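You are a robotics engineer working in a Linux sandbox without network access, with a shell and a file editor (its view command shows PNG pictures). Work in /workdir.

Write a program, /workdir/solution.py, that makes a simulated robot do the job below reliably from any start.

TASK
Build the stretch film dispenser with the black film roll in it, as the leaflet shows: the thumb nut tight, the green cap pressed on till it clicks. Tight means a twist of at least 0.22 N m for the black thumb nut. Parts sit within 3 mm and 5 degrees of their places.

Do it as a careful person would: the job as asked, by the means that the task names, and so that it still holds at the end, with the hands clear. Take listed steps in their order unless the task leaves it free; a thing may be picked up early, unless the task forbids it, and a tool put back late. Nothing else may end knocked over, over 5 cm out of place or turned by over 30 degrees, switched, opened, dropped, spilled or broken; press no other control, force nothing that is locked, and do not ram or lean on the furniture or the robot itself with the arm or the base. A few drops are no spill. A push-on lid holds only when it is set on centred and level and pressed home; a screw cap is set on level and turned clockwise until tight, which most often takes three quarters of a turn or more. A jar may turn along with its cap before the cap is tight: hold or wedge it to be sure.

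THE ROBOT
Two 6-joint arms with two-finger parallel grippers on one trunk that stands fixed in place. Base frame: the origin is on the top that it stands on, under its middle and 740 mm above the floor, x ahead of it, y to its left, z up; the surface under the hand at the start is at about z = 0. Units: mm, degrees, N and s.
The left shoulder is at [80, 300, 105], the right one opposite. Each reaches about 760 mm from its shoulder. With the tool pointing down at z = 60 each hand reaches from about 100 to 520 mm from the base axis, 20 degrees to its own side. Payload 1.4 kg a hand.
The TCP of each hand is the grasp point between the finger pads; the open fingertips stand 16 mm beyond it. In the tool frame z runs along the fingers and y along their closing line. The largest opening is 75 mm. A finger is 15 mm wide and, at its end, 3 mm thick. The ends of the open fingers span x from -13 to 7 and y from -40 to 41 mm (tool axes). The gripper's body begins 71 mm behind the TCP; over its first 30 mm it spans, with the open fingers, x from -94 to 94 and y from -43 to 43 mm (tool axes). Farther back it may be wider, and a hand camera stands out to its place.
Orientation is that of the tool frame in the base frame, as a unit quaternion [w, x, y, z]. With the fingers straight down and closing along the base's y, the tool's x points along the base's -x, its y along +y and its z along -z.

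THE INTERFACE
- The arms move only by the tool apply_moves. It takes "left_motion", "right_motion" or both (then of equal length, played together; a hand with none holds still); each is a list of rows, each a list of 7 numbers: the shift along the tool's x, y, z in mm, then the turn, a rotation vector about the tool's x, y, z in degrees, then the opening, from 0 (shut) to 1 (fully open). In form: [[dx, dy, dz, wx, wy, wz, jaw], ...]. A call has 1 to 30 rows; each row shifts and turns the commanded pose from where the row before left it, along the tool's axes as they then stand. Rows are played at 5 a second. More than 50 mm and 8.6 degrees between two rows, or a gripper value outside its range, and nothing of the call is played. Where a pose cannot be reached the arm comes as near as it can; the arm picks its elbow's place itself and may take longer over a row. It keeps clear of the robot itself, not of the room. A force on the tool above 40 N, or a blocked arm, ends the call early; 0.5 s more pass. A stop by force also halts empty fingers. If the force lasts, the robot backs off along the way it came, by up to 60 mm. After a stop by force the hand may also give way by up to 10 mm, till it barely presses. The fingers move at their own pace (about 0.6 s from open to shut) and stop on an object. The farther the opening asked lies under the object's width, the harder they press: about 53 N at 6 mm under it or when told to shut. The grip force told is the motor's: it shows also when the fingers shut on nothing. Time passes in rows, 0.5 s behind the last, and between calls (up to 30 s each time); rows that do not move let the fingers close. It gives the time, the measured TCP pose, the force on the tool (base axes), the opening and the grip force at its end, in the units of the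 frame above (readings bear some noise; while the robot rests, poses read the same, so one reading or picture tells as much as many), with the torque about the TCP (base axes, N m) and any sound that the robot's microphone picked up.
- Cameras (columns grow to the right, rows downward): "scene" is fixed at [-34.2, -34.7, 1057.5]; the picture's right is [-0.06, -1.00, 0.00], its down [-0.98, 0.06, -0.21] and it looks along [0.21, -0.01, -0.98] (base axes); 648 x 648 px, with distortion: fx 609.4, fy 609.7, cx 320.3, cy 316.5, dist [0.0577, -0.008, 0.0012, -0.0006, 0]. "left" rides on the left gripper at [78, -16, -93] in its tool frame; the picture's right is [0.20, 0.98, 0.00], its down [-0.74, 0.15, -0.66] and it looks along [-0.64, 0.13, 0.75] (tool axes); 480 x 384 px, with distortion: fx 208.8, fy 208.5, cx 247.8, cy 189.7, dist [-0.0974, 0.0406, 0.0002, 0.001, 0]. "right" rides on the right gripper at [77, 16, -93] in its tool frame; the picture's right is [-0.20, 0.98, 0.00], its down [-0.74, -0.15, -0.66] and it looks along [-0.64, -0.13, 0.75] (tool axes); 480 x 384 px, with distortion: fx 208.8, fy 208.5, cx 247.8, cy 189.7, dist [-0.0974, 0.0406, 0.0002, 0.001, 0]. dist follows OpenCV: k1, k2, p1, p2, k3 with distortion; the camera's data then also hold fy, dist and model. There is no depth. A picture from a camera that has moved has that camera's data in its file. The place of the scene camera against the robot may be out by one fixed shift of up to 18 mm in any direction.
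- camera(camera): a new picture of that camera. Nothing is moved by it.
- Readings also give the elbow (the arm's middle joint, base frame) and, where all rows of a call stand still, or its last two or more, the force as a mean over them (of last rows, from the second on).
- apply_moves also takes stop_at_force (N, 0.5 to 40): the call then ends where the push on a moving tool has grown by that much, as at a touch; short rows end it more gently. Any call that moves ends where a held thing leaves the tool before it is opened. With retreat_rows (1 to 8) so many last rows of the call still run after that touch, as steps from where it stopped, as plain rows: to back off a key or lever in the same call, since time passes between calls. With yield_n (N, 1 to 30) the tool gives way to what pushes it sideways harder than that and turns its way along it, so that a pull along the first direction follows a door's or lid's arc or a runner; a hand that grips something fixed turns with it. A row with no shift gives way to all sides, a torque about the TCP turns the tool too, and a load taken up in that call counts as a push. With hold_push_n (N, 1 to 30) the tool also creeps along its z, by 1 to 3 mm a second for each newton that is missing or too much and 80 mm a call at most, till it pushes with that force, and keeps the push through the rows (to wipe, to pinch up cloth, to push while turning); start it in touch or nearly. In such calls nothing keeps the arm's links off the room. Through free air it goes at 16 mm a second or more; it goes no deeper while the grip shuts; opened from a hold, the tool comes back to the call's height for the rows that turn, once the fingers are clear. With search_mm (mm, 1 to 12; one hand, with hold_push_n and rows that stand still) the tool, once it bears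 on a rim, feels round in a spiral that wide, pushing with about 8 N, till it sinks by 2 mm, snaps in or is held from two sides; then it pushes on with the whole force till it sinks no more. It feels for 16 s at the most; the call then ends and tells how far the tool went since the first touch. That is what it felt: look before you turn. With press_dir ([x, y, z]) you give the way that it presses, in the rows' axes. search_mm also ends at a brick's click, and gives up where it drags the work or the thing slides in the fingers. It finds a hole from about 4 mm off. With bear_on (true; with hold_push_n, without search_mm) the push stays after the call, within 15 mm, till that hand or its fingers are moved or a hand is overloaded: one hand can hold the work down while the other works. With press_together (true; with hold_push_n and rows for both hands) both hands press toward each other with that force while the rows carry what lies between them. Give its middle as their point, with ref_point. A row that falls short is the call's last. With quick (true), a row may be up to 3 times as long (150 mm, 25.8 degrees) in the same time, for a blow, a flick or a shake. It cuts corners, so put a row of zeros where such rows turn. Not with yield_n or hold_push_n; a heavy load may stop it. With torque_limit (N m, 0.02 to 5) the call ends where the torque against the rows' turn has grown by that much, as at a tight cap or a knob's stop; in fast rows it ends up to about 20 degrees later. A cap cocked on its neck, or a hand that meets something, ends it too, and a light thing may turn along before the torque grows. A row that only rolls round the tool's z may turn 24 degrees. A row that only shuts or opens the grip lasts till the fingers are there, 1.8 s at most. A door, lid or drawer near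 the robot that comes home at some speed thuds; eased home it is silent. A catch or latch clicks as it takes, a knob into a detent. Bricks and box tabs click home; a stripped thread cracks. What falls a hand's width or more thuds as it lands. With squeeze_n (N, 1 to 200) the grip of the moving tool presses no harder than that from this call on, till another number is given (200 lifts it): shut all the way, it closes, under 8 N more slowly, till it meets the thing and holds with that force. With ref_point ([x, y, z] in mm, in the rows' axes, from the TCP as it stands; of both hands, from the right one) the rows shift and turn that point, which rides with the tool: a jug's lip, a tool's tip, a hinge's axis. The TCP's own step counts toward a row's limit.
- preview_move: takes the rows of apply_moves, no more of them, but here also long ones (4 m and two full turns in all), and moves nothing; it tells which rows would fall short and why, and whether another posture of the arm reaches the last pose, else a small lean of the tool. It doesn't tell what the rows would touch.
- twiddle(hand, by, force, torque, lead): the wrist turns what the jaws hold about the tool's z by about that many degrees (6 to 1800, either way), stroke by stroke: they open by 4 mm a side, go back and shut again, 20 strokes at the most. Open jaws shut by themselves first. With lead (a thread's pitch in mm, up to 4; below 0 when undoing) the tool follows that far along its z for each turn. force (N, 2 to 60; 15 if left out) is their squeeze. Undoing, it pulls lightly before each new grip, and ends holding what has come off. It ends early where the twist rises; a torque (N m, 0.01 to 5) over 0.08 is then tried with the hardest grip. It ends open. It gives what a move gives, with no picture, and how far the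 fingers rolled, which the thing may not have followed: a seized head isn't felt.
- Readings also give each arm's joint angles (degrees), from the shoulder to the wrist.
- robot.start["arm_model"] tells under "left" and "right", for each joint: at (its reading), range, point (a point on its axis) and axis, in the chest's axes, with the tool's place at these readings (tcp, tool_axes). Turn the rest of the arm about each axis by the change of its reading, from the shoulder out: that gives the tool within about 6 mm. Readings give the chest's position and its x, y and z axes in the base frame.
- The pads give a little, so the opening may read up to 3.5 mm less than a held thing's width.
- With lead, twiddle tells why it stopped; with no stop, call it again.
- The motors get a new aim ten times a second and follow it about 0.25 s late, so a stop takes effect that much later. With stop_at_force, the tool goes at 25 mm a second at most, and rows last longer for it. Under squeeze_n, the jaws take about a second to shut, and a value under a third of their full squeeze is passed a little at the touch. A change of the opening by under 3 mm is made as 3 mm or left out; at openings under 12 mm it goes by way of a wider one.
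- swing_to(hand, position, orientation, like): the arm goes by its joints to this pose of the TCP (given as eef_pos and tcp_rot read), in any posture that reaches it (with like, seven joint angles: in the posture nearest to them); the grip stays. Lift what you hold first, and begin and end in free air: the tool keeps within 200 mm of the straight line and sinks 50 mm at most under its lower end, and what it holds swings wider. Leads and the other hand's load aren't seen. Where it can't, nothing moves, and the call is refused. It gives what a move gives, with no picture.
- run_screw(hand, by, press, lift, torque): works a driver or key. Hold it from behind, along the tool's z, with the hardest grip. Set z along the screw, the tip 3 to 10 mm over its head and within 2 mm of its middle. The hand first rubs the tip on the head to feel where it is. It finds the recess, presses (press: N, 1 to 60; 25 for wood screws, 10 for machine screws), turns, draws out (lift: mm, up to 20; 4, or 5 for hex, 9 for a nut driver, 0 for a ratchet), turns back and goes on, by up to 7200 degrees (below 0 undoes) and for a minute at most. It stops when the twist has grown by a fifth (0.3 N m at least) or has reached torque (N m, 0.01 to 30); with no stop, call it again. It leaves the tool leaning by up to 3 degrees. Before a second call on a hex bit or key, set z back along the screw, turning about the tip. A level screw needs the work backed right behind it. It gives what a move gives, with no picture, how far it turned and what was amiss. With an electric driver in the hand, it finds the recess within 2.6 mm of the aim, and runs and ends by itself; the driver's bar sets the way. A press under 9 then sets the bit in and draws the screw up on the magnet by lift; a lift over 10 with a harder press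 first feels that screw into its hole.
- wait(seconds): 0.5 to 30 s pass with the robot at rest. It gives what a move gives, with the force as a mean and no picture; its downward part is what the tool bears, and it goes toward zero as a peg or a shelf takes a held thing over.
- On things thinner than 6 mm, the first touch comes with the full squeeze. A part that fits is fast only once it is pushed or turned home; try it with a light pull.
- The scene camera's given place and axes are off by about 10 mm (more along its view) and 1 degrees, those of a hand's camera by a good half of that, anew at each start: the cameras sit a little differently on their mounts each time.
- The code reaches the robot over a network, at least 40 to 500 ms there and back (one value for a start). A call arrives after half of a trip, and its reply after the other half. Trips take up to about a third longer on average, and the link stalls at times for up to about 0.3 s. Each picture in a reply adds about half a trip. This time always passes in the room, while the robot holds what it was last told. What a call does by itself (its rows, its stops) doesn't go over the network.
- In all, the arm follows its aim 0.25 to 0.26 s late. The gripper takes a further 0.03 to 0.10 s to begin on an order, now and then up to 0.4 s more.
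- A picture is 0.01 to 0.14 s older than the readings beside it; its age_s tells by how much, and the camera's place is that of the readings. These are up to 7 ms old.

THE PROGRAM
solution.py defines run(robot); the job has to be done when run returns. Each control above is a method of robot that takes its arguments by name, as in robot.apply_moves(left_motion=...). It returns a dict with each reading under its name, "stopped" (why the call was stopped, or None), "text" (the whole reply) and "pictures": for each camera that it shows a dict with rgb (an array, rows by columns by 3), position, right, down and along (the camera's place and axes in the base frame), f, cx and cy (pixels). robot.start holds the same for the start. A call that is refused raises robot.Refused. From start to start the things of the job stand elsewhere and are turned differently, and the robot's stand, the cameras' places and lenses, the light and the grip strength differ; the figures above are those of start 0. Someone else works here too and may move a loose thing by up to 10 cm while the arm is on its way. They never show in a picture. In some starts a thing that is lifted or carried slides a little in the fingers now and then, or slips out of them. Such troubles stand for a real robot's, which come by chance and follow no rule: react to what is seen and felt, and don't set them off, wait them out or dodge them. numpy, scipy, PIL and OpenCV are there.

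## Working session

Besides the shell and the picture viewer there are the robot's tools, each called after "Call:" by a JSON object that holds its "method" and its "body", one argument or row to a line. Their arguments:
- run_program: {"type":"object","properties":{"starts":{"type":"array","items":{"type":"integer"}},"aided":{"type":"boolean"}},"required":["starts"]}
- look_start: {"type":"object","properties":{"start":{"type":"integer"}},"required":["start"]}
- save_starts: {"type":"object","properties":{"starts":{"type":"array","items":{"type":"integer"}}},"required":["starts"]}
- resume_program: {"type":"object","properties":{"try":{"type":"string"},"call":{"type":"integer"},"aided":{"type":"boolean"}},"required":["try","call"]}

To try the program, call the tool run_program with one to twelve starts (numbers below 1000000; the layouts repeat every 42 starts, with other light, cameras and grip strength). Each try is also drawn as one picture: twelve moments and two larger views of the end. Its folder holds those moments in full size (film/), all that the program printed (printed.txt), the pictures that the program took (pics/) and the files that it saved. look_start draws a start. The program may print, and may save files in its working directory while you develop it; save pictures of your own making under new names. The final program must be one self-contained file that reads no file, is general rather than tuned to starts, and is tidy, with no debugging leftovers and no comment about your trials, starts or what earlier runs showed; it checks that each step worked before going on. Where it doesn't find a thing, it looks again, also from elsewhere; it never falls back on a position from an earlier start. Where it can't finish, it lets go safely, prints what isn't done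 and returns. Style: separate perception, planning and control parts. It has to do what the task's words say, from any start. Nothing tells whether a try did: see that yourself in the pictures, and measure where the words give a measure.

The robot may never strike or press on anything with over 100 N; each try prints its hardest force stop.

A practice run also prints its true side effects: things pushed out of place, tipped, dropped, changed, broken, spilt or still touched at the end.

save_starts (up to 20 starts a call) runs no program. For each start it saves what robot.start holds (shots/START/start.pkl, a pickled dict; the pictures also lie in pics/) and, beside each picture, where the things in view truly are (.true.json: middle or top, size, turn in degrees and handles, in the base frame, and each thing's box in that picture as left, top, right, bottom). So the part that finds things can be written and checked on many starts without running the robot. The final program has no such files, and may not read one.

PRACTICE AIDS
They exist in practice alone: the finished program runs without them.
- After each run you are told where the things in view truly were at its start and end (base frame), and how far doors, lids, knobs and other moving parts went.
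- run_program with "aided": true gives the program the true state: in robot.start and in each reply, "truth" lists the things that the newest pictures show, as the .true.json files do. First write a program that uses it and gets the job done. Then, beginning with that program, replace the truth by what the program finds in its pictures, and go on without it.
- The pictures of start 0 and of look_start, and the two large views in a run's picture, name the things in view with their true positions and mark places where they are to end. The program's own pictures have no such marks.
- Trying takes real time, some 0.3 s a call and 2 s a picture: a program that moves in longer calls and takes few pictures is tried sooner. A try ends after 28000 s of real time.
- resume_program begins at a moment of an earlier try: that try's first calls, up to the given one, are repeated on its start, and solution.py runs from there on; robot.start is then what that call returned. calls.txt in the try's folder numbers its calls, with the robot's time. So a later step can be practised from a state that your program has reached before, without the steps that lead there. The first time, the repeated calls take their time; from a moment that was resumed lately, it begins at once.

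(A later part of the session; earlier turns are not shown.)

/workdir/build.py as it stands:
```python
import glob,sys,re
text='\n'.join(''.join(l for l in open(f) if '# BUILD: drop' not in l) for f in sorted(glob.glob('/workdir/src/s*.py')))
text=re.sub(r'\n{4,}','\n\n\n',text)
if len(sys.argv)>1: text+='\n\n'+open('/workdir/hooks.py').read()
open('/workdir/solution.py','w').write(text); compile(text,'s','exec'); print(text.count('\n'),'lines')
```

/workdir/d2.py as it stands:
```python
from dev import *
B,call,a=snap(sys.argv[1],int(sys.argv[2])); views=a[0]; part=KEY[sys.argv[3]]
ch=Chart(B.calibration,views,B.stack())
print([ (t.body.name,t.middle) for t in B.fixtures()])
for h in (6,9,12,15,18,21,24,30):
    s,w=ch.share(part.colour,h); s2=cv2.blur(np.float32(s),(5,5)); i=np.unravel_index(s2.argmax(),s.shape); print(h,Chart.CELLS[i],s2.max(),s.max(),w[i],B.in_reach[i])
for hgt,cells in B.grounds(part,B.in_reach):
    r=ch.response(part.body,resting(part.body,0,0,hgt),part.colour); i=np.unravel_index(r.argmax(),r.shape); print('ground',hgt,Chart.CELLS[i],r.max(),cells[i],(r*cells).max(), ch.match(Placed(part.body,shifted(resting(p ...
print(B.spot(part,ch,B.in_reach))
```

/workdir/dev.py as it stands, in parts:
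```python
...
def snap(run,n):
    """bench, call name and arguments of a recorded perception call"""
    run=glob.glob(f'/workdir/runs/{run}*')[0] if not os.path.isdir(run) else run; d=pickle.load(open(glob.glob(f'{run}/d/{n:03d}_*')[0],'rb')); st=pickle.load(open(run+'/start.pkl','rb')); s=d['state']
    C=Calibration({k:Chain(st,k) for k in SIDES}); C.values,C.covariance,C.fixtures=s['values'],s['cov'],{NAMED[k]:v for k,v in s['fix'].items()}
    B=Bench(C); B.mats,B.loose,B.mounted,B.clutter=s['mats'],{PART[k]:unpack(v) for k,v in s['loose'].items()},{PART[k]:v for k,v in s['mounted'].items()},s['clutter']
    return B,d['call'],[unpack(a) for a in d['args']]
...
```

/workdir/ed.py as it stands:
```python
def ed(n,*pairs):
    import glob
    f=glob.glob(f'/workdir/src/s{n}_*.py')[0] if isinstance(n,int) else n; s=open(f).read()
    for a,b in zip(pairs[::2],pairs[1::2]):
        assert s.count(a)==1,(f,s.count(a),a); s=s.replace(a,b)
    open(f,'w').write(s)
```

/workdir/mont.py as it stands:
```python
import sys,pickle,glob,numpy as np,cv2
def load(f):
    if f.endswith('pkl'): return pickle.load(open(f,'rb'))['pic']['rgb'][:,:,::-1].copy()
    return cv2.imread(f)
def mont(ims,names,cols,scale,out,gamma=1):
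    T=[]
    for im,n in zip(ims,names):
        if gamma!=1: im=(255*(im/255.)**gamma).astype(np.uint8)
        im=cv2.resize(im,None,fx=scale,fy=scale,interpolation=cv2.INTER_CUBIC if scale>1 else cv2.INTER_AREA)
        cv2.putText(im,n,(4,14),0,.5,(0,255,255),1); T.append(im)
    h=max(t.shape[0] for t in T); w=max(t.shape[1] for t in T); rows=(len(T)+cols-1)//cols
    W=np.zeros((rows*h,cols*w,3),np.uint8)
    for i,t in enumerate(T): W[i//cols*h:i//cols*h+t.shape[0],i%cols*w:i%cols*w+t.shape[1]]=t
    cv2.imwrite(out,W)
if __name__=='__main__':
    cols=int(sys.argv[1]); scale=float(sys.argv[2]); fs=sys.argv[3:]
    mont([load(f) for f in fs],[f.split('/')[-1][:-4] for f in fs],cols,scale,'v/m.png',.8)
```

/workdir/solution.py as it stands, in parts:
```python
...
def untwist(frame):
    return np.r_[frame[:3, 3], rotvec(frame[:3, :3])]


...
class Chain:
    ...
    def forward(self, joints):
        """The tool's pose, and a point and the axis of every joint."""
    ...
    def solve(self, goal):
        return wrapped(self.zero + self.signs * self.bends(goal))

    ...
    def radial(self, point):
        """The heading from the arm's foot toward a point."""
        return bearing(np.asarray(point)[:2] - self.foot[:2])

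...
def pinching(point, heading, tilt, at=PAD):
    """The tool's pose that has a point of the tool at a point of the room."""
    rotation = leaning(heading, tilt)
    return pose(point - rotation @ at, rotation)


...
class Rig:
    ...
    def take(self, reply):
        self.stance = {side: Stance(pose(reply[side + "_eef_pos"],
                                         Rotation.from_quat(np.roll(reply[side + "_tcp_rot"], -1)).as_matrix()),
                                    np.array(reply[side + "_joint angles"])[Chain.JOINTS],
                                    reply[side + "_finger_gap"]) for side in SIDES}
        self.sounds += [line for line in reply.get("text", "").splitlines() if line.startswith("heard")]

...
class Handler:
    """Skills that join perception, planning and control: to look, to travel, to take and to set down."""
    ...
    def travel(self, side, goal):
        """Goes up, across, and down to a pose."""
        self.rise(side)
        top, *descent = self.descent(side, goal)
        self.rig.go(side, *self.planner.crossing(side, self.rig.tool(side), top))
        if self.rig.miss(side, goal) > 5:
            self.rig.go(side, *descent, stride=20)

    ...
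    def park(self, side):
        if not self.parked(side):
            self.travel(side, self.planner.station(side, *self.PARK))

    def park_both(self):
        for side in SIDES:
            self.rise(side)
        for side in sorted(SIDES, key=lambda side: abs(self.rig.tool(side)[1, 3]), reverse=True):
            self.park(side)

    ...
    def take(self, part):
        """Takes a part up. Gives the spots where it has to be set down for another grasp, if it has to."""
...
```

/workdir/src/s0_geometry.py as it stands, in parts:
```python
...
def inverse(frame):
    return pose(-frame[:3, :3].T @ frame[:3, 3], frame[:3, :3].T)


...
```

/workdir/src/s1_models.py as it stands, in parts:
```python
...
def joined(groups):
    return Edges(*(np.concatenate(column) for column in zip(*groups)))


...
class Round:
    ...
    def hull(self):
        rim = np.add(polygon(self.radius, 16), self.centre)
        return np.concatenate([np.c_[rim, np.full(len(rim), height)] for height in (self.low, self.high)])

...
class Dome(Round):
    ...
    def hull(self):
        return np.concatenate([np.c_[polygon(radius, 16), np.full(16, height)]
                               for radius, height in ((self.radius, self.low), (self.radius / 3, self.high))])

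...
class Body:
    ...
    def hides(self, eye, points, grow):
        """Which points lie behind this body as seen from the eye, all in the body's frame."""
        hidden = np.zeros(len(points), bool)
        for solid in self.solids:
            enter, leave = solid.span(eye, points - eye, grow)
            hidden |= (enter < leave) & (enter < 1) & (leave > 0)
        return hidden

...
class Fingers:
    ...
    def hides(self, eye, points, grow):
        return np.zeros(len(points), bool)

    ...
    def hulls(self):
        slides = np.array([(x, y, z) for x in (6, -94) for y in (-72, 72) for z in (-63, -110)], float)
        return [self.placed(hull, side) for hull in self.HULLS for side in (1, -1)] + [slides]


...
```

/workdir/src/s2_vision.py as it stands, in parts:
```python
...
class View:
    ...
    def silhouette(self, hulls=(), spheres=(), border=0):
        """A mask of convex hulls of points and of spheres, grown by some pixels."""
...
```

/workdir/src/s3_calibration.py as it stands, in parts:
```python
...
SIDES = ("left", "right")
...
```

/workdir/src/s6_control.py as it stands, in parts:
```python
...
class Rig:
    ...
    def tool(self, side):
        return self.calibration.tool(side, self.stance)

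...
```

```bash
cd /workdir && export OMP_NUM_THREADS=1 OPENBLAS_NUM_THREADS=1; python3 - <<'E'
from ed import ed
ed(1,'''    def edges(self, eye, step):
        found = joined([item''','''    def marks_facing(self, eye):
        """The marks on the faces that are turned to the eye."""
        return [mark for mark in self.marks if not self.hides(eye, mark.hull().mean(0, keepdims=True), -3).any()]

    def edges(self, eye, step):
        found = joined([item''')
ed(4,'''                shown = shown * (view.silhouette(thing.hulls(camera, thing.body.marks)) == 0)
''','''                marks = thing.body.marks_facing((inverse(thing.frame) @ camera)[:3, 3])
                shown = shown * (view.silhouette(thing.hulls(camera, marks)) == 0)
''')
E
python3 d2.py 041_start14 91 cap | tail -7;python3 d2.py 041_start14 1 cap | tail -7; ./lg 041_start33 | grep -vE "^[0-9 ]*#" | cut -c1-170 | head -90
```

```text
ground 0 [ 393. -213.] 0.74598306 False 0.14984304 0.5702713578258024
ground 8.0 [ 390. -213.] 0.7678808 True 0.7678808 0.5305794606690653
ground 18.0 [ 387. -210.] 0.73268 False 2.3239702e-17 0.4898792117406465
Placed(body=Body(name='green end cap', solids=(Round(radius=9, low=0, high=14, centre=(0.0, 0.0), top=1.0, side=1.0, foot=1.0, tint=(-0.7, 0.15, -0.7)), Dome(radius=9, low=14, high=17, centre=(0.0, 0.0), top=1.0, side=1.0, foot=1.0, tint=(-0.7, 0.15, -0.7))), marks=(Round(radius=4.3, low=0, high=0, centre=(0.0, 0.0), top=1.0, side=0, foot=0, tint=(-0.58, -0.58, -0.58)), Round(radius=9, low=9, high=9, centre=(0.0, 0.0), top=0.5, side=0, foot=0, tint=(0.0, 0.0, 0.0)))), frame=array([[   1.,    0.,    0.,  390.],
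       [   0.,    1.,    0., -213.],
       [   0.,    0.,    1.,    8.],
       [   0.,    0.,    0.,    1.]]), doubt=array([], shape=(6, 0), dtype=float64), support=np.float64(0.5305794606690653))
ground 0 [ 393. -213.] 0.77255976 False 0.15098904 0.45765429555849174
ground 8.0 [ 387. -210.] 0.76732534 True 0.76732534 0.4420811701919321
ground 18.0 [ 384. -210.] 0.61759114 False 9.917339e-18 0.42841248379041846
Placed(body=Body(name='green end cap', solids=(Round(radius=9, low=0, high=14, centre=(0.0, 0.0), top=1.0, side=1.0, foot=1.0, tint=(-0.7, 0.15, -0.7)), Dome(radius=9, low=14, high=17, centre=(0.0, 0.0), top=1.0, side=1.0, foot=1.0, tint=(-0.7, 0.15, -0.7))), marks=(Round(radius=4.3, low=0, high=0, centre=(0.0, 0.0), top=1.0, side=0, foot=0, tint=(-0.58, -0.58, -0.58)), Round(radius=9, low=9, high=9, centre=(0.0, 0.0), top=0.5, side=0, foot=0, tint=(0.0, 0.0, 0.0)))), frame=array([[   1.,    0.,    0.,  387.],
       [   0.,    1.,    0., -210.],
       [   0.,    0.,    1.,    8.],
       [   0.,    0.,    0.,    1.]]), doubt=array([], shape=(6, 0), dtype=float64), support=np.float64(0.4420811701919321))
 25 47 recover 30s
 27 79 plan_fetch cork right cost 0.1 tilt 34 head 75 gap 72 2s
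 32 89 plan_fetch cork right cost 0.1 tilt 34 head 75 gap 72 1s
 40 100 reach_for at [-0.5 -0.1 9.5] 4s
 44 108 take gap 51.2 4s
 48 115 bring_over Mounting(cost=0.3, yaw=140, release=107) ['right', 'left'] 1s
 51 119 lower to 210.0 in base [-0.6 41.8 208.9] axis [0.4 0.1] 0s
 60 128 align (0, 0) off [0. 0.2 -1.2] 2s
 62 130 thread foot 184.7 2s
 67 138 lower to 107 in base [-0.3 42.6 106.6] axis [-0.1 -0.3] 0s
 68 140 >> ['right_motion'] ['heard: thud']
 71 142 attempt =========== cork True 39s
 76 152 plan_fetch yellow left cost 0.3 tilt 30 head -15 gap 75 1s
 81 161 plan_fetch yellow left cost 0.3 tilt 30 head -15 gap 75 1s
 97 182 reach_for at [-1.2 -0.1 8.4] 5s
 101 190 take gap 56.8 5s
 107 200 bring_over Mounting(cost=0.3, yaw=40, release=111) ['left', 'right'] 1s
 112 205 lower to 210.0 in base [-5.7 42.4 205.2] axis [0.7 0.4] 0s
 121 214 lag [17.3 -1.1 5.4]
 126 220 align SETBACK something holds the left hand up
 126 220 thread SETBACK something holds the left hand up
 148 250 set_down 1s
 189 346 recover 26s
 190 346 plan_fetch yellow left cost 0.2 tilt 30 head -75 gap 75 1s
 195 367 plan_fetch yellow left cost 0.2 tilt 30 head -75 gap 75 0s
 212 387 reach_for at [-1.4 0.7 8.5] 3s
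 216 395 take gap 56.8 3s
 222 404 bring_over Mounting(cost=0.3, yaw=40, release=115) ['left', 'right'] 0s
 225 406 lower to 210.0 in base [-2.5 43.6 208.6] axis [0.8 -0.4] 0s
 234 415 lag [13.3 -2.5 2.6]
 241 422 align SETBACK something holds the left hand up
 241 422 thread SETBACK something holds the left hand up
 264 450 set_down 0s
 296 514 recover 14s
 297 514 plan_fetch yellow right cost 0.2 tilt 30 head 75 gap 75 1s
 301 530 plan_fetch yellow right cost 0.2 tilt 30 head 75 gap 75 0s
 314 546 reach_for at [0.5 -0.7 8.6] 3s
 318 554 take gap 56.6 3s
 322 560 bring_over Mounting(cost=0.3, yaw=140, release=115) ['right', 'left'] 1s
 325 563 lower to 210.0 in base [0.1 43. 210.2] axis [-0.1 -0.2] 0s
 343 581 align (0, 0) off [0.1 -0.9 0.6] 2s
 345 584 thread foot 187.8 2s
 350 592 lower to 115 in base [0.2 42. 114.5] axis [-0.2 0.2] 0s
 351 593 >> ['right_motion'] ['heard: thud']
 354 596 attempt =========== yellow True 60s
 358 604 plan_fetch roll left cost 0.3 tilt 38 head -30 gap 74 1s
 363 612 plan_fetch roll left cost 0.4 tilt 38 head -30 gap 74 1s
 374 626 lag [9.2 2.8 11.2]
 379 632 reach_for at [-1.2 -1.6 83.6] 2s
 384 641 take gap 55.2 2s
 389 649 bring_over Mounting(cost=0.1, yaw=40, release=38) ['left', 'right'] 0s
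 392 652 lower to 210.0 in base [-4.1 42.7 208.5] axis [0.1 -0.2] 0s
 401 661 lag [14.5 -1.2 6.8]
 407 667 align SETBACK something holds the left hand up
 407 667 thread SETBACK something holds the left hand up
 414 672 veto left hand would fall short: row 14, 15, 16, 17, 18, 19, 20, 22, 23 (row 14: joint 4 at its end (1 is at the shoulder); short by 21.0 mm and 5.0 degree
 430 695 set_down 0s
 472 792 recover 22s
 474 792 plan_fetch roll left cost 0.3 tilt 38 head -75 gap 74 1s
 479 811 plan_fetch roll left cost 0.3 tilt 38 head -75 gap 74 1s
 494 829 reach_for at [-2.4 1.6 83.] 3s
 499 838 take gap 55.1 3s
 504 846 bring_over Mounting(cost=0.1, yaw=40, release=38) ['left', 'right'] 0s
 507 849 lower to 210.0 in base [-2. 43.6 205.7] axis [0.4 -0.5] 0s
 516 858 lag [14.1 -1.4 6.2]
 522 864 align SETBACK something holds the left hand up
 522 864 thread SETBACK something holds the left hand up
 529 869 veto left hand would fall short: row 14, 15, 16, 17, 18, 20 (row 14: joint 4 at its end (1 is at the shoulder); short by 13.0 mm and 3.0 degrees; another p
 541 884 lag [9.1 -4.1 8.4]
 546 892 set_down 0s
 578 956 recover 18s
 580 956 plan_fetch roll left cost 0.3 tilt 38 head -75 gap 74 1s
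 584 975 plan_fetch roll left cost 0.3 tilt 38 head -75 gap 74 1s
 601 996 reach_for at [-2.2 1.3 83.5] 3s
 606 1005 take gap 55.1 3s
 611 1013 bring_over Mounting(cost=0.1, yaw=40, release=38) ['left', 'right'] 0s
 614 1016 lower to 210.0 in base [-2.8 43.8 207.6] axis [0.3 -0.1] 0s
 623 1025 lag [15.4 -1.7 3.9]
 629 1030 align SETBACK something holds the left hand up
 629 1030 thread SETBACK something holds the left hand up
 629 1030 attempt =========== roll False 54s
 637 1037 veto left hand would fall short: row 14, 15, 16, 17, 19, 20, 21 (row 14: joint 4 at its end (1 is at the shoulder); short by 31.0 mm and 6.0 degrees; anoth
 653 1059 set_down 0s
```

```bash
cd /workdir && sed -n 108,128p runs/041_start33/calls.txt | cut -c1-260; ./lg 041_start33 107 127; cat > d3.py <<'E'
from dev import *
for n in sys.argv[2:]:
    B,call,a=snap(sys.argv[1],int(n)); v=a[0][0] if isinstance(a[0],list) else a[0]
    for s in SIDES: print(n,s,v.stance[s].frame[:3,3],v.stance[s].joints,B.calibration.tool(s,v.stance)[:3,3])
E

```

```text
108 200.4 s camera
109 200.9 s camera
110 203.0 s apply_moves
111 204.1 s apply_moves
112 205.1 s apply_moves
113 205.4 s camera
114 205.9 s camera
115 208.1 s apply_moves
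116 209.1 s apply_moves
117 210.2 s apply_moves
118 211.3 s apply_moves
119 212.4 s apply_moves
120 213.4 s apply_moves
121 214.4 s apply_moves
122 214.8 s camera
123 215.2 s camera
124 217.4 s apply_moves
125 218.5 s apply_moves
126 219.9 s apply_moves
127 221.1 s apply_moves
128 222.2 s apply_moves
 107 200 #13 follow_base right True [1.5 -0.1 -0.3] 0.2s
 107 200 bring_over Mounting(cost=0.3, yaw=40, release=111) ['left', 'right'] 1s
 109 200 #14 measure yellow moved [0.1 -2. -0.7] in base [-3.1 39.5 216.1] axis [-0.7 0.3] sup 0.75 truth [-3. 39.] z213.0 tilt1 0.9s
 112 205 lower to 210.0 in base [-5.7 42.4 205.2] axis [0.7 0.4] 0s
 114 205 #15 measure yellow moved [1.5 0.8 -0.3] in base [-4.2 43.1 204.9] axis [1.8 0.] sup 0.81 truth [-4. 43.] z201.0 tilt2 1.0s
 121 214 lag [17.3 -1.1 5.4]
 123 214 #16 measure yellow moved [-0.7 -1.1 0.3] in base [-3.4 42.3 199.3] axis [-1.3 1.3] sup 0.79 truth [-4. 42.] z197.0 tilt1 1.1s
 126 220 align SETBACK something holds the left hand up
 126 220 thread SETBACK something holds the left hand up
```

```bash
cd /workdir && cat src/s5*.py
```

```text
from s4_search import *  # BUILD: drop

# ======================================================================================
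# Planning: hand poses and routes that keep clear of everything
# ======================================================================================

FULL_GAP = 75
PAD = np.array([1.5, 0.0, 11.0])
FINGERTIP = np.array([(6.5, 0.0, 16.0), (-5.5, 0.0, 16.0)])
CRUISE = SPINDLE_TOP + 28

# A way to take a part: the tool's pose, its opening, and the part's pose in the tool's frame.
Grasp = namedtuple("Grasp", "cost side frame gap held")
# A way to put a part on: its heading on the base, and the height of its foot when it is let go.
Mounting = namedtuple("Mounting", "cost yaw release")


def other_side(side):
    return SIDES[1 - SIDES.index(side)]


def pinching(point, heading, tilt, at=PAD):
    """The tool's pose that has a point of the tool at a point of the room."""
    rotation = leaning(heading, tilt)
    return pose(point - rotation @ at, rotation)


def grip_tilt(held):
    """How far the hand has to lean for a held part to be upright."""
    return np.degrees(np.arctan2(-held[0, 2], -held[2, 2]))


def release_gap(part):
    return min(FULL_GAP, round(part.width + 14))


class Space:
    """What a hand has to keep clear of: things, clutter and spheres."""

    def __init__(self, things, clutter, spheres):
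        self.things = [(thing.body, inverse(thing.frame), thing.middle,
                        np.linalg.norm(carry(thing.frame, thing.body.hull) - thing.middle, axis=1).max())
                       for thing in things]
        self.clutter = cKDTree(clutter) if len(clutter) else None
        self.spheres = spheres

    def clearance(self, spheres, reach=40.0):
        """The least distance of some spheres from anything, as far as it is under reach."""
        centres, radii = spheres[:, :3], spheres[:, 3]
        least = min(reach, sphere_gap(spheres, self.spheres))
        for body, local, middle, size in self.things:
            near = np.linalg.norm(centres - middle, axis=1) < radii + size + reach
            if near.any():
                least = min(least, (body.distance(carry(local, centres[near])) - radii[near]).min())
        if self.clutter:
            distances = self.clutter.query(centres, distance_upper_bound=reach + radii.max())[0]
            least = min(least, (distances - radii).min() - 5)
        return least


def sphere_gap(some, others):
    return (cdist(some[:, :3], others[:, :3]) - some[:, 3:] - others[:, 3]).min()


class Planner:
    """Chooses poses by their risk, which is about 1 for a just sufficient margin and 7 for a touch."""

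    TOUCH, DETOUR = 7.0, 2.0

    def __init__(self, chains, bench, allowed):
        """allowed(side, pose) tells whether the robot would let a hand come down to a pose."""
        self.chains, self.bench, self.allowed = chains, bench, allowed
        self.stand = np.concatenate([MAST, *map(foot_beads, chains.values())])

    def arm_beads(self, side, frame, gap):
        links = link_beads(self.chains[side], self.chains[side].solve(frame))
        return np.concatenate([*links, *(carried_beads(frame, spheres) for spheres in hand_beads(side, gap))])

    def space(self, part=None, target=None, arms=()):
        """All that is on the bench but for one part, which may be given at a new pose."""
        things, clutter = self.bench.fixtures() + self.bench.others(part), self.bench.clutter
        if target:
            things, clutter = things + [target], clutter[target.aside(clutter) > 9]
        return Space(things, clutter, np.concatenate([self.stand, *arms]))

    def risk(self, side, frame, gap, space):
        chain = self.chains[side]
        joints = chain.solve(frame)
        room = chain.room(joints)
        if room < 2:
            return np.inf
        fingers, hand = (carried_beads(frame, spheres) for spheres in hand_beads(side, gap))
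        upper, fore = link_beads(chain, joints)
        around = min(space.clearance(hand), sphere_gap(hand, upper), (hand[:, 2] - hand[:, 3]).min() + 2)
        margins = room / 3, space.clearance(fingers + (0, 0, 4, 0)) / 4, around / 9, space.clearance(fore) / 12
        return np.exp(2 - 2 * np.maximum(margins, -2)).sum()

    def worst(self, side, frames, gap, space):
        worst = 0.0
        for frame in frames:
            worst = max(worst, self.risk(side, frame, gap, space))
            if worst == np.inf:
                break
        return worst

    def above(self, side, frame, rise):
        return self.chains[side].eased(raised(frame, rise))

    def column(self, side, frame, height):
        """Poses straight up from one to a height, leaned as the wrist needs it."""
        rise = max(height - frame[2, 3], 0)
        return [self.above(side, frame, step) for step in np.linspace(0, rise, int(rise / 35) + 2)[1:]]

    def crossing(self, side, start, goal):
        """Poses from one high pose to another, by even turns of the joints and never below both."""
        chain, lowest = self.chains[side], min(start[2, 3], goal[2, 3])
        first, last = chain.solve(start), chain.solve(goal)
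        frames = [chain.forward(joints)[0] for joints in np.linspace(first, last, int(abs(last - first).max() / 14) + 2)]
        return [self.above(side, frame, max(lowest - frame[2, 3], 0)) for frame in frames[1:-1]] + [goal]

    def station(self, side, swing, radius, heading, height=250.0):
        """A high pose to look from. Its angles count toward the other arm."""
        chain, sign = self.chains[side], 1 if side == "right" else -1
        position = chain.foot + radius * turn(sign * swing * UP)[:, 0] + height * UP
        return chain.eased(pose(position, leaning(sign * (swing + heading), 0)), 6)

    def holds(self, part, thing):
        """The tool's poses that could take a part, each with the part's pose the way up that it will have."""
        floor = carry(thing.frame, thing.body.hull)[:, 2].min() + 2
        for way in (thing, thing.flipped()) if part.reversible else (thing,):
            if not 15 < way.lean < 165:
                headings = bearing(way.frame[:, 0]) + np.array((0, 180)) if part.oblong else range(0, 360, 15)
            else:
                headings = bearing(way.axis) + np.array((0, 180))
            tilts = part.tilt + np.array((0, 7, 14, -7, -14, -26, -40)) if way.lean <= 15 else range(-30, 45, 6)
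            for heading, tilt in product(headings, tilts):
                frame = pinching(carry(way.frame, part.hold * UP), heading, tilt)
                if angle_between(frame[:3, 2], -way.axis) < 80 or not part.reversible:
                    yield raised(frame, max(0, floor - carry(frame, FINGERTIP)[:, 2].min())), way

    def grasps(self, part, thing, sides):
        """All ways to take a part, the cheapest first."""
        space, options = self.space(part, thing), []
        for (frame, way), side in product(self.holds(part, thing), sides):
            chain, held = self.chains[side], inverse(frame) @ way.frame
            effort = (0.02 * abs(grip_tilt(held) - part.tilt) + 0.002 * abs(chain.solve(frame)[5])
                      + 0.003 * max(np.linalg.norm(frame[:2, 3] - chain.foot[:2]) - 400, 0))
            for spare, extra in ((18, 0), (10, 0.3)):
                gap = min(FULL_GAP, round(part.width + spare))
                risk = self.risk(side, frame, gap, space)
                if risk < np.inf:
                    options.append(Grasp(effort + extra + risk, side, frame, gap, held))
                if not 0.5 < risk < np.inf:
                    break
        return sorted(options, key=lambda option: option.cost)

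    def cheapest(self, options, space, onward):
        """The best of some grasps, counting the way up from each and the cost of what follows it."""
        best, known = Grasp(np.inf, *[None] * 4), {}
        for option in options:
            if option.cost >= best.cost:
                break
            key = option.side, *np.round(option.held[:3, 2], 1)
            if key not in known:
                known[key] = onward(option)
            if option.cost + known[key] < best.cost:
                way_up = [self.above(option.side, option.frame, 15)] + self.column(option.side, option.frame, CRUISE)
                cost = option.cost + known[key] + 0.5 * self.worst(option.side, way_up, option.gap, space)
                if cost < best.cost and self.allowed(option.side, option.frame):
                    best = option._replace(cost=cost)
        return best

    def direct_grasp(self, part, thing, options):
        space = self.space(part)
        return self.cheapest(options, self.space(part, thing),
                             lambda grasp: self.mounting(grasp.side, part, grasp.held, space, thorough=False).cost)

    def fetching(self, part, thing, sides=SIDES):
        """The best grasp of a part, and None if it can go on from there, else spots where it is to be set down first."""
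        options = self.grasps(part, thing, sides)
        direct = self.direct_grasp(part, thing, options)
        if direct.cost < self.DETOUR + 0.5:
            return direct, None
        space, spots = self.space(part), self.free_spots(part)
        detour = self.cheapest(options, self.space(part, thing),
                               lambda grasp: self.setting_down(grasp.side, part, grasp.held, spots, space)[0])
        return (direct, None) if direct.cost <= detour.cost + self.DETOUR else (detour, spots)

    def following(self, grasp, part, planned, thing):
        """The tool's pose for a grasp that was planned on a slightly different pose of the part."""
        spin = wrapped(bearing(thing.frame[:, 0]) - bearing(planned.frame[:, 0]), 180) if part.oblong else 0
        return turned_about(shifted(grasp.frame, thing.middle - planned.middle), thing.middle, spin * UP)

    def drag(self, thing):
        """The shift that draws a part out from under those that may lean on it."""
        away = [unit((thing.middle - other.middle) * (1, 1, 0)) for other in self.bench.loose.values()
                if thing.aside(carry(other.frame, other.body.hull)).min() < 2 and other.body.height < 40]
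        return 15 * unit(sum(away, np.zeros(3)))

    def free_spots(self, part, count=3):
        """A few roomy places on the mat from which a part can be taken and put on, each with the cost of that."""
        space, spots = self.space(part), []
        places = [np.array((x, y, 0.0)) for x in range(130, 500, 20) for y in range(-300, 301, 20)]
        merits = [space.clearance(np.array([(*place[:2], 5, part.width / 2)]), 60)
                  - 0.15 * max(np.linalg.norm(place - chain.foot) for chain in self.chains.values())
                  - 0.5 * max(200 - np.linalg.norm(place), 0) for place in places]
        for place in (places[number] for number in np.argsort(merits)[::-1]):
            if len(spots) < count and all(np.linalg.norm(place - other) > 70 for _, other in spots):
                thing = Placed(part.body, pose(place))
                spots.append((self.direct_grasp(part, thing, self.grasps(part, thing, SIDES)).cost, place))
        return spots

    def setting_down(self, side, part, held, spots, space, checked=False):
        """The cost and the tool's pose for setting a held part on one of some spots, as nearly upright as can be."""
        best, gap, tilt = (np.inf, None), release_gap(part), grip_tilt(held)
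        leans = (0,) if part.oblong else (0, -12, 12, -24, 24) if part.body.height < part.width else (0, -8, 8)
        if abs(tilt) > 80:
            leans += tuple(-np.sign(tilt) * np.arange(36, 109, 12))
        for lean, (onward, place), swing in product(leans, spots, range(-90, 91, 30)):
            frame = pose(rotation=leaning(self.chains[side].radial(place) + swing, tilt + lean))
            part_hull = carry(frame @ held, part.body.hull)
            lowest = min(part_hull[:, 2].min(), carry(frame, FINGERTIP)[:, 2].min())
            frame = shifted(frame, place - (*part_hull[:, :2].mean(0), lowest - 1))
            cost = onward + 0.03 * abs(lean) + 0.002 * abs(swing)
            if cost < best[0]:
                cost += self.worst(side, [frame, *self.column(side, frame, CRUISE)], gap, space)
                if cost < best[0] and (not checked or self.allowed(side, frame)):
                    best = cost, frame
        return best

    def over_seat(self, part, held, yaw, height):
        """The tool's pose that holds a part upright over its seat, with its foot at a height."""
        yaw -= 0 if part.oblong else bearing(held[1])
        return self.bench.base @ twist([*part.seat[:2], height, 0, 0, yaw]) @ inverse(held)

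    def mounting(self, side, part, held, space, thorough=True):
        """The best heading for putting a held part on, and how far down the hand can bring it."""
        best, gap, seat = Mounting(np.inf, None, None), release_gap(part), part.seat[2]
        for yaw in (90, -90) if part.oblong else range(0, 360, 10 if thorough else 15):
            release = seat + part.drop
            heights = [CRUISE - 6, *np.linspace(part.entries[0], release, int((part.entries[0] - release) / 30) + 2)]
            frames = [self.over_seat(part, held, yaw, height) for height in heights]
            cost = self.worst(side, frames, gap, space) + 0.004 * abs(self.chains[side].solve(frames[1])[5])
            while thorough and cost < best.cost and release > seat:
                lower = max(release - 4, seat)
                if self.risk(side, self.over_seat(part, held, yaw, lower), gap, space) > cost + 1 + (lower - seat) / 40:
                    break
                release = lower
            best = min(best, Mounting(cost + 0.004 * thorough * (release - seat), yaw, release), key=lambda way: way.cost)
        return best

    def lookout(self, side, point, busy, gap, part):
        """A pose from which a free hand sees a point across the busy hand, which goes through some poses; or None."""
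        space = self.space(part, arms=[self.arm_beads(other_side(side), frame, gap) + (0, 0, 0, 12) for frame in busy])
        facing = unit(sum((frame[:3, 0] for frame in busy), UP) * (1, 1, 0))
        options = []
        for swing, back, height in product(range(-60, 61, 15), (130, 160, 190, 230), (240, 270)):
            heading = self.chains[side].radial(point) + swing
            along = turn(heading * UP)[:, 0]
            frame = pose((*(point - back * along)[:2], height), leaning(heading, 42))
            cost = 3 * (along @ facing - 0.35) ** 2 + 0.003 * (back + height + abs(swing))
            options.append((cost + self.risk(side, frame, FULL_GAP, space), frame))
        cost, frame = min(options, key=lambda option: option[0])
        return frame if cost < self.TOUCH else None

    def stroke(self, side, part, point, gap):
        """The tilt and the headings, clockwise, of the longest safe turn of the hand about a point; with its cost."""
        space, best = self.space(part), (np.inf, None, None)
        for tilt in (28, 35):
            headings = self.chains[side].radial(point) + np.arange(66, -67, -6)
            risks = np.array([self.risk(side, pinching(point, heading, tilt), gap, space) for heading in headings])
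            runs, count = ndimage.label(risks < 2)
            for run in range(1, count + 1):
                chosen = runs == run
                best = min(best, (risks[chosen].mean() - 0.2 * chosen.sum(), tilt, headings[chosen]), key=lambda b: b[0])
        return best

    def pressing(self, side, part, point):
        """The best pose for pressing on a point from above with shut fingers; with its cost."""
        space, options = self.space(part), []
        for swing, tilt in product(range(-60, 61, 15), (20, 26)):
            frame = pinching(point, self.chains[side].radial(point) + swing, tilt, FINGERTIP.mean(0))
            cost = self.worst(side, [frame, raised(frame, 20)], 0, space) + 0.01 * abs(swing) + 0.05 * (tilt - 20)
            options.append((cost, frame))
        return min(options, key=lambda option: option[0])
```

```bash
cd /workdir && sed -n 85,192p src/s0*.py; cat xp.py | head -30
```

```text
def leaning(heading, tilt):
    """Tool axes with a level closing line and the fingers leaning from straight down toward a heading."""
    return turn([0, 0, heading]) @ turn([0, -tilt, 0]) @ np.diag([-1.0, 1.0, -1.0])


def bearing(v):
    return float(np.degrees(np.arctan2(v[1], v[0])))


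def angle_between(a, b):
    return float(np.degrees(np.arccos(np.clip(unit(a) @ unit(b), -1, 1))))


def wrapped(angle, period=360.0):
    return (angle + period / 2) % period - period / 2


def rotation_onto(a, b):
    """Shortest rotation vector that takes direction a onto direction b."""
    return unit(np.cross(a, b)) * angle_between(a, b)


def beads(*knots):
    """Spheres (x, y, z, radius) strung along a line through such spheres."""
    strings = []
    for a, b in zip(np.array(knots, float), np.array(knots[1:], float)):
        strings.append(np.linspace(a, b, int(np.ceil(np.linalg.norm(b[:3] - a[:3]) / max(5, (a[3] + b[3]) / 2))) + 1))
    return np.concatenate(strings)


def carried_beads(frame, spheres):
    return np.c_[carry(frame, spheres[:, :3]), spheres[:, 3:]]


class Chain:
    """Kinematics of one arm: a swing, three parallel pitch joints, and two wrist joints whose axes meet."""

    JOINTS = [0, 1, 3, 4, 5, 6]
    LEAST_BEND = 20.0

    def __init__(self, start, side):
        model = start["arm_model"][side]
        chest = np.array(start["chest position"], float)
        self.rest = np.array(model["at"], float)[self.JOINTS]
        self.limits = np.array(model["range"], float)[self.JOINTS]
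        self.points = np.array(model["point"], float)[self.JOINTS] + chest
        self.axes = unit(np.array(model["axis"], float)[self.JOINTS])
        self.points[4] += self.axes[4] * ((self.points[5] - self.points[4]) @ self.axes[4])
        self.tool = pose(chest + model["tcp"], Rotation.from_matrix(np.array(model["tool_axes"]).T).as_matrix())
        self.wrist = carry(inverse(self.tool), self.points[4])
        self.foot = self.points[0] * (1, 1, 0)
        plane = (self.points - self.foot) @ turn([0, 0, bearing(self.points[4] - self.foot)])
        self.shoulder = plane[1, [0, 2]]
        self.lengths = np.linalg.norm(np.diff(plane[1:5, [0, 2]], axis=0), axis=1)
        self.signs = np.sign([self.axes[0, 2], 1, 1, 1, self.axes[4, 0], -self.axes[5, 2]])
        self.zero = self.rest - self.signs * self.bends(self.tool)

    def forward(self, joints):
        """The tool's pose, and a point and the axis of every joint."""
        rotation, shift, points, axes = np.eye(3), np.zeros(3), [], []
        for point, axis, change in zip(self.points, self.axes, joints - self.rest):
            points.append(rotation @ point + shift)
            axes.append(rotation @ axis)
            rotation = rotation @ turn(axis * change)
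            shift = points[-1] - rotation @ point
        return pose(shift, rotation) @ self.tool, np.array(points), np.array(axes)

    def bends(self, goal):
        """The angles between the links for a tool pose, with the elbow up."""
        wrist = carry(goal, self.wrist) - self.foot
        swing = bearing(wrist)
        local = turn([0, 0, -swing]) @ goal[:3, :3]
        hand = np.arctan2(local[0, 2], local[2, 2]) % (2 * np.pi)
        upper, fore, drop = self.lengths
        reach = (np.hypot(*wrist[:2]), wrist[2]) - self.shoulder - drop * np.array([np.sin(hand), np.cos(hand)])
        elbow = np.arccos(np.clip((reach @ reach - upper ** 2 - fore ** 2) / (2 * upper * fore), -1, 1))
        lift = np.arctan2(*reach) - np.arctan2(fore * np.sin(elbow), upper + fore * np.cos(elbow))
        across = np.array([-np.cos(hand), 0, np.sin(hand)]) @ local
        return np.r_[swing, np.degrees([lift, elbow, hand - lift - elbow, np.arcsin(local[1, 2]),
                                        np.arctan2(across[1], -across[0])])]

    def solve(self, goal):
        return wrapped(self.zero + self.signs * self.bends(goal))

    def room(self, joints):
        """How far the joint that is nearest to an end of its range, or the elbow to being straight, is from it."""
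        elbow = joints[2] - self.zero[2] - self.LEAST_BEND
        return float(min((joints - self.limits[:, 0]).min(), (self.limits[:, 1] - joints).min(), elbow))

    def radial(self, point):
        """The heading from the arm's foot toward a point."""
        return bearing(np.asarray(point)[:2] - self.foot[:2])

    def eased(self, frame, room=6.0):
        """The pose, drawn in as far as the elbow needs it and leaned outward as far as the wrist needs it."""
        outward, across, _ = turn(self.radial(frame[:3, 3]) * UP).T
        for _ in range(24):
            joints = self.solve(frame)
            excess = joints[3] - self.limits[3, 1] + room
            if excess > 0.2:
                frame = turned_about(frame, frame[:3, 3], -min(excess, 15) * across)
            elif joints[2] - self.zero[2] < self.LEAST_BEND + 2 * room:
                frame = shifted(frame, -8 * outward)
            else:
                break
        return frame
# helpers for experiments on the robot
import os
from dev import *
from s6_control import *
NAMES=dict(cork='cork brake disc',yellow='yellow core plug',roll='black film roll',red='red core plug',roller='white guide roller',bar='bridge bar',collar='brass collar',nut='black thumb nut',cap='green end cap',base='dispenser base')
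class X(Rig):
    def __init__(s,robot,cal=None):
        if 'arm_model' not in robot.start:
            robot.start={**pickle.load(open('/workdir/shots/0/start.pkl','rb')),**robot.start}
        super().__init__(robot); s.n=0; s.truth={}; os.makedirs('d',exist_ok=True); s.calls=0
        s.jaw={k:min(1,s.gap(k)/75) if s.reply[k+'_finger_force']<2 else 0. for k in SIDES}
        if cal:
            c=s.calibration; c.values,c.covariance,fx=pickle.load(open(cal,'rb')); c.fixtures={BASE:fx[0],BOARD:fx[1]}
    def play(s,side,rows,**k):
        r=super().play(side,rows,**k); extra=[l for l in s.reply['text'].split('\n') if not l.startswith(('left_','right_','left joints','right joints','chest','t:'))]
        if extra: print('      >>',side,extra)
        return r
    def move(s,side,*g,**k):
        r=super().move(side,*g,**k); e=np.linalg.norm(s.tool(side)[:3,3]-g[-1][:3,3])
        if e>14 and 'start' not in k: print('SHORT',side,e,g[-1][:3,3],s.chains[side].room(s.chains[side].solve(g[-1]))); raise SystemExit
        return r
    def save(s):
        c=s.calibration; pickle.dump((c.values,c.covariance,[c.fixtures[BASE],c.fixtures[BOARD]]),open('cal.pkl','wb'))
    def shot(s,name,tag=''):
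        r=s.robot.camera(camera=name); tr=r.get('truth') or []
        if isinstance(tr,dict): tr=tr.get('things',[])
        for t in tr: s.truth[t['name']]=t
        pickle.dump(dict(pic=r['pictures'][name],cam=name,stance={k:tuple(v) for k,v in s.stance.items()},truth=tr,values=s.calibration.values.copy()),open(f'd/{s.n:03d}_{name[0]}_{tag}.pkl','wb')); s.n+=1
        return View(name,r['pictures'][name],s.stance)
    def cal(s,side,tag='cal',search=False,**k):
```

```bash
cd /workdir && python3 build.py >/dev/null && cat >> solution.py <<'E'


def run(robot):
    import pickle
    h = Handler(robot); rig = h.rig; out = []
    h.park_both()
    for side in SIDES:
        ch = rig.chains[side]
        goal = pinching(np.array((305, 43, 300.0)), ch.radial((305, 43)), 30)
        h.travel(side, goal)
        q = ch.solve(rig.stance[side].frame)
        for step in [0.5] * 12 + [-0.5] * 24 + [0.5] * 20:
            d = step * np.array((1, 1, -1, 1, 1, 1))
            reply = robot.apply_moves(**{side + "_motion": [[*map(float, untwist(inverse(ch.forward(q)[0]) @ ch.forward(q + d)[0])), 1.0]]})
            q = q + d; rig.take(reply)
            out.append((side, q, ch.solve(rig.stance[side].frame), rig.stance[side].joints, reply[side + "_force"], reply["t"]))
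        h.park(side)
    pickle.dump(out, open("fr.pkl", "wb"))
E
```

```text
(no output)
```

Call:
{"method": "run_program", "body": {
  "starts": [33,26,0,22],
  "aided": true
}}

```text
start 33: the program ran to its end; ended at 146 s after 121 calls; force stops 0; side effects: none; picture: runs/042_start33/film.png
truly, at the start (base frame, mm): cork brake disc middle [156.0, 26.0, 5.0], turned -178.0 degrees; yellow core plug middle [222.0, 155.0, 14.0], turned -166.0 degrees; black film roll middle [441.0, 105.0, 53.0], turned -149.0 degrees; red core plug middle [481.0, 5.0, 18.0], turned 77.0 degrees; white guide roller middle [388.0, -295.0, 69.0], turned -88.0 degrees; bridge bar middle [330.0, -250.0, 23.0], turned -90.0 degrees; brass collar middle [266.0, -332.0, 11.0], turned -26.0 degrees; black thumb nut middle [499.0, -243.0, 10.0], turned -82.0 degrees; green end cap middle [488.0, -60.0, 9.0], turned -91.0 degrees; amber shade middle [445.0, 320.0, 43.0], turned 90.0 degrees; amber shade middle [395.0, 240.0, 43.0], turned 90.0 degrees; amber shade middle [345.0, 320.0, 43.0], turned 90.0 degrees; silver knob middle [280.0, 250.0, 9.0], turned 90.0 degrees; silver knob middle [260.0, 320.0, 9.0], turned 90.0 degrees; brass sleeve middle [435.0, 435.0, 15.0], turned 90.0 degrees; brass sleeve middle [435.0, 520.0, 15.0], turned 90.0 degrees
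truly, at the end (base frame, mm): cork brake disc middle [156.0, 26.0, 5.0], turned -178.0 degrees; yellow core plug middle [222.0, 155.0, 14.0], turned -166.0 degrees; black film roll middle [441.0, 105.0, 53.0], turned -149.0 degrees; red core plug middle [481.0, 5.0, 18.0], turned 77.0 degrees; white guide roller middle [388.0, -295.0, 69.0], turned -88.0 degrees; bridge bar middle [330.0, -250.0, 23.0], turned -90.0 degrees; brass collar middle [266.0, -332.0, 11.0], turned -26.0 degrees; black thumb nut middle [499.0, -243.0, 10.0], turned -82.0 degrees; green end cap middle [488.0, -60.0, 9.0], turned -91.0 degrees; amber shade middle [345.0, 320.0, 43.0], turned 90.0 degrees; silver knob middle [260.0, 320.0, 9.0], turned 90.0 degrees; table lamp base middle [310.0, 520.0, 41.0], turned -90.0 degrees; silver knob middle [280.0, 250.0, 9.0], turned 90.0 degrees; amber shade middle [445.0, 320.0, 43.0], turned 90.0 degrees; amber shade middle [395.0, 240.0, 43.0], turned 90.0 degrees; brass sleeve middle [435.0, 435.0, 15.0], turned 90.0 degrees

start 26: the program ran to its end; ended at 139 s after 121 calls; force stops 0; side effects: none; picture: runs/042_start26/film.png
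truly, at the start (base frame, mm): cork brake disc middle [120.0, 128.0, 5.0], turned -143.0 degrees; yellow core plug middle [428.0, 75.0, 14.0], turned 29.0 degrees; black film roll middle [149.0, -1.0, 53.0], turned 99.0 degrees; red core plug middle [434.0, -11.0, 18.0], turned 86.0 degrees; white guide roller middle [388.0, -245.0, 69.0], turned -90.0 degrees; bridge bar middle [330.0, -200.0, 23.0], turned -90.0 degrees; brass collar middle [269.0, -111.0, 10.0], turned 7.0 degrees; black thumb nut middle [369.0, -329.0, 10.0], turned -38.0 degrees; green end cap middle [188.0, -119.0, 9.0], turned 0.0 degrees; amber shade middle [395.0, 290.0, 43.0], turned 90.0 degrees; amber shade middle [445.0, 370.0, 43.0], turned 90.0 degrees; amber shade middle [345.0, 370.0, 43.0], turned 90.0 degrees; silver knob middle [280.0, 300.0, 9.0], turned 90.0 degrees; silver knob middle [260.0, 370.0, 9.0], turned 90.0 degrees; brass sleeve middle [435.0, 485.0, 15.0], turned 90.0 degrees; brass sleeve middle [435.0, 570.0, 15.0], turned 90.0 degrees
truly, at the end (base frame, mm): cork brake disc middle [120.0, 128.0, 5.0], turned -143.0 degrees; yellow core plug middle [428.0, 75.0, 14.0], turned 29.0 degrees; black film roll middle [149.0, -1.0, 53.0], turned 99.0 degrees; red core plug middle [434.0, -11.0, 18.0], turned 86.0 degrees; white guide roller middle [388.0, -245.0, 69.0], turned -90.0 degrees; bridge bar middle [330.0, -200.0, 23.0], turned -90.0 degrees; brass collar middle [269.0, -111.0, 10.0], turned 7.0 degrees; black thumb nut middle [369.0, -329.0, 10.0], turned -38.0 degrees; green end cap middle [188.0, -119.0, 9.0], turned 0.0 degrees; amber shade middle [345.0, 370.0, 43.0], turned 90.0 degrees; silver knob middle [260.0, 370.0, 9.0], turned 90.0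 degrees; silver knob middle [280.0, 300.0, 9.0], turned 90.0 degrees; amber shade middle [395.0, 290.0, 43.0], turned 90.0 degrees; amber shade middle [445.0, 370.0, 43.0], turned 90.0 degrees; table lamp base middle [310.0, 570.0, 41.0], turned -90.0 degrees; brass sleeve middle [435.0, 485.0, 15.0], turned 90.0 degrees

start 0: the program ran to its end; ended at 128 s after 121 calls; force stops 0; side effects: none; picture: runs/042_start0/film.png
truly, at the start (base frame, mm): cork brake disc middle [169.0, -22.0, 5.0], turned 90.0 degrees; yellow core plug middle [457.0, 14.0, 14.0], turned 161.0 degrees; black film roll middle [224.0, 171.0, 53.0], turned 63.0 degrees; red core plug middle [495.0, -272.0, 18.0], turned -116.0 degrees; white guide roller middle [388.0, -245.0, 69.0], turned -90.0 degrees; bridge bar middle [334.0, -193.0, 23.0], turned -91.0 degrees; brass collar middle [68.0, -56.0, 6.0], turned 101.0 degrees; black thumb nut middle [195.0, 4.0, 11.0], turned -48.0 degrees; green end cap middle [389.0, 57.0, 9.0], turned 179.0 degrees; amber shade middle [395.0, 290.0, 43.0], turned 90.0 degrees; amber shade middle [445.0, 370.0, 43.0], turned 90.0 degrees; amber shade middle [345.0, 370.0, 43.0], turned 90.0 degrees; silver knob middle [280.0, 300.0, 9.0], turned 90.0 degrees; silver knob middle [260.0, 370.0, 9.0], turned 90.0 degrees; brass sleeve middle [435.0, 485.0, 15.0], turned 90.0 degrees; brass sleeve middle [435.0, 570.0, 15.0], turned 90.0 degrees
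truly, at the end (base frame, mm): cork brake disc middle [169.0, -22.0, 5.0], turned 90.0 degrees; yellow core plug middle [457.0, 14.0, 14.0], turned 161.0 degrees; black film roll middle [224.0, 171.0, 53.0], turned 63.0 degrees; red core plug middle [495.0, -272.0, 18.0], turned -116.0 degrees; white guide roller middle [388.0, -245.0, 69.0], turned -90.0 degrees; bridge bar middle [334.0, -193.0, 23.0], turned -91.0 degrees; brass collar middle [68.0, -56.0, 6.0], turned 101.0 degrees; black thumb nut middle [195.0, 4.0, 11.0], turned -48.0 degrees; green end cap middle [389.0, 57.0, 9.0], turned 179.0 degrees; amber shade middle [345.0, 370.0, 43.0], turned 90.0 degrees; silver knob middle [260.0, 370.0, 9.0], turned 90.0 degrees; silver knob middle [280.0, 300.0, 9.0], turned 90.0 degrees; amber shade middle [395.0, 290.0, 43.0], turned 90.0 degrees; amber shade middle [445.0, 370.0, 43.0], turned 90.0 degrees; table lamp base middle [310.0, 570.0, 41.0], turned -90.0 degrees; brass sleeve middle [435.0, 485.0, 15.0], turned 90.0 degrees

start 22: the program ran to its end; ended at 138 s after 122 calls; force stops 0; side effects: none; picture: runs/042_start22/film.png
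truly, at the start (base frame, mm): cork brake disc middle [142.0, -128.0, 5.0], turned 151.0 degrees; yellow core plug middle [153.0, 33.0, 14.0], turned -21.0 degrees; black film roll middle [345.0, 203.0, 53.0], turned 92.0 degrees; red core plug middle [190.0, 252.0, 18.0], turned 103.0 degrees; white guide roller middle [388.0, -245.0, 69.0], turned -90.0 degrees; bridge bar middle [330.0, -200.0, 23.0], turned -90.0 degrees; brass collar middle [341.0, -360.0, 6.0], turned 78.0 degrees; black thumb nut middle [165.0, -242.0, 10.0], turned -172.0 degrees; green end cap middle [480.0, -41.0, 9.0], turned 40.0 degrees; amber shade middle [395.0, 290.0, 43.0], turned 90.0 degrees; amber shade middle [445.0, 370.0, 43.0], turned 90.0 degrees; amber shade middle [345.0, 370.0, 43.0], turned 90.0 degrees; silver knob middle [280.0, 300.0, 9.0], turned 90.0 degrees; brass sleeve middle [435.0, 485.0, 15.0], turned 90.0 degrees; brass sleeve middle [435.0, 570.0, 15.0], turned 90.0 degrees; table lamp base middle [310.0, 570.0, 41.0], turned -90.0 degrees
truly, at the end (base frame, mm): cork brake disc middle [142.0, -128.0, 5.0], turned 151.0 degrees; yellow core plug middle [153.0, 33.0, 14.0], turned -21.0 degrees; black film roll middle [345.0, 203.0, 53.0], turned 92.0 degrees; red core plug middle [190.0, 252.0, 18.0], turned 103.0 degrees; white guide roller middle [388.0, -245.0, 69.0], turned -90.0 degrees; bridge bar middle [330.0, -200.0, 23.0], turned -90.0 degrees; brass collar middle [341.0, -360.0, 6.0], turned 78.0 degrees; black thumb nut middle [165.0, -242.0, 10.0], turned -172.0 degrees; green end cap middle [480.0, -41.0, 9.0], turned 40.0 degrees; amber shade middle [345.0, 370.0, 43.0], turned 90.0 degrees; silver knob middle [260.0, 370.0, 9.0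], turned 90.0 degrees; silver knob middle [280.0, 300.0, 9.0], turned 90.0 degrees; amber shade middle [395.0, 290.0, 43.0], turned 90.0 degrees; amber shade middle [445.0, 370.0, 43.0], turned 90.0 degrees; table lamp base middle [310.0, 570.0, 41.0], turned -90.0 degrees; brass sleeve middle [435.0, 485.0, 15.0], turned 90.0 degrees
```

```bash
cd /workdir && cat > d4.py <<'E'
import pickle,numpy as np,cv2
from mont import mont
ims=[];names=[]
for s in (33,26,0,22):
    out=pickle.load(open(f'runs/042_start{s}/fr.pkl','rb'))
    for side in ('left','right'):
        o=[x for x in out if x[0]==side]; qc=np.array([x[1] for x in o]); qm=np.array([x[2] for x in o])
        im=np.full((330,420,3),255,np.uint8)
        cols=[(0,0,255),(0,160,0),(255,0,0),(0,160,200),(200,0,200),(0,0,0)]
        sg=np.array((1,1,-1,1,1,1))
        for j in range(6):
            x=(qc[:,j]-qc[23,j])*sg[j]; y=(qm[:,j]-qc[23,j])*sg[j]
            pts=np.c_[210+x*30,165-y*22].astype(np.int32); cv2.polylines(im,[pts],False,cols[j],1)
        lag=(qc-qm)*sg; print(s,side,'band',np.round(lag[[10,11,54,55]].mean(0)-lag[32:36].mean(0),2),'force swing',np.round(np.array(o[55][4])-o[35][4],1),'dt',round(o[5][5]-o[4][5],2))
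        ims.append(im); names.append(f'{s} {side}')
mont(ims,names,4,1,'v/m.png')
E
python3 d4.py
```

```text
33 left band [0.13 0.51 0.2  0.34 0.19 0.24] force swing [-0.1  0.3  0.1] dt 1.0
33 right band [0.07 0.63 0.38 0.77 0.21 0.39] force swing [-3.  -4.5 -6. ] dt 1.0
26 left band [0.31 0.7  0.62 0.79 0.38 0.49] force swing [0.6 0.5 1.5] dt 1.0
26 right band [0.58 0.49 0.29 0.59 0.58 0.64] force swing [ -6.9  -9.  -12.8] dt 1.0
0 left band [0.28 0.91 0.98 0.92 0.3  0.36] force swing [2.3 0.2 1.9] dt 0.9
0 right band [0.34 0.55 0.21 0.54 0.57 0.53] force swing [-3.  -4.8 -6. ] dt 1.0
22 left band [0.29 0.84 0.89 0.87 0.25 0.37] force swing [ 0.3  1.9 -3.2] dt 0.9
22 right band [0.22 0.42 0.07 0.59 0.37 0.34] force swing [-3.5 -7.5 -8.9] dt 0.9
```

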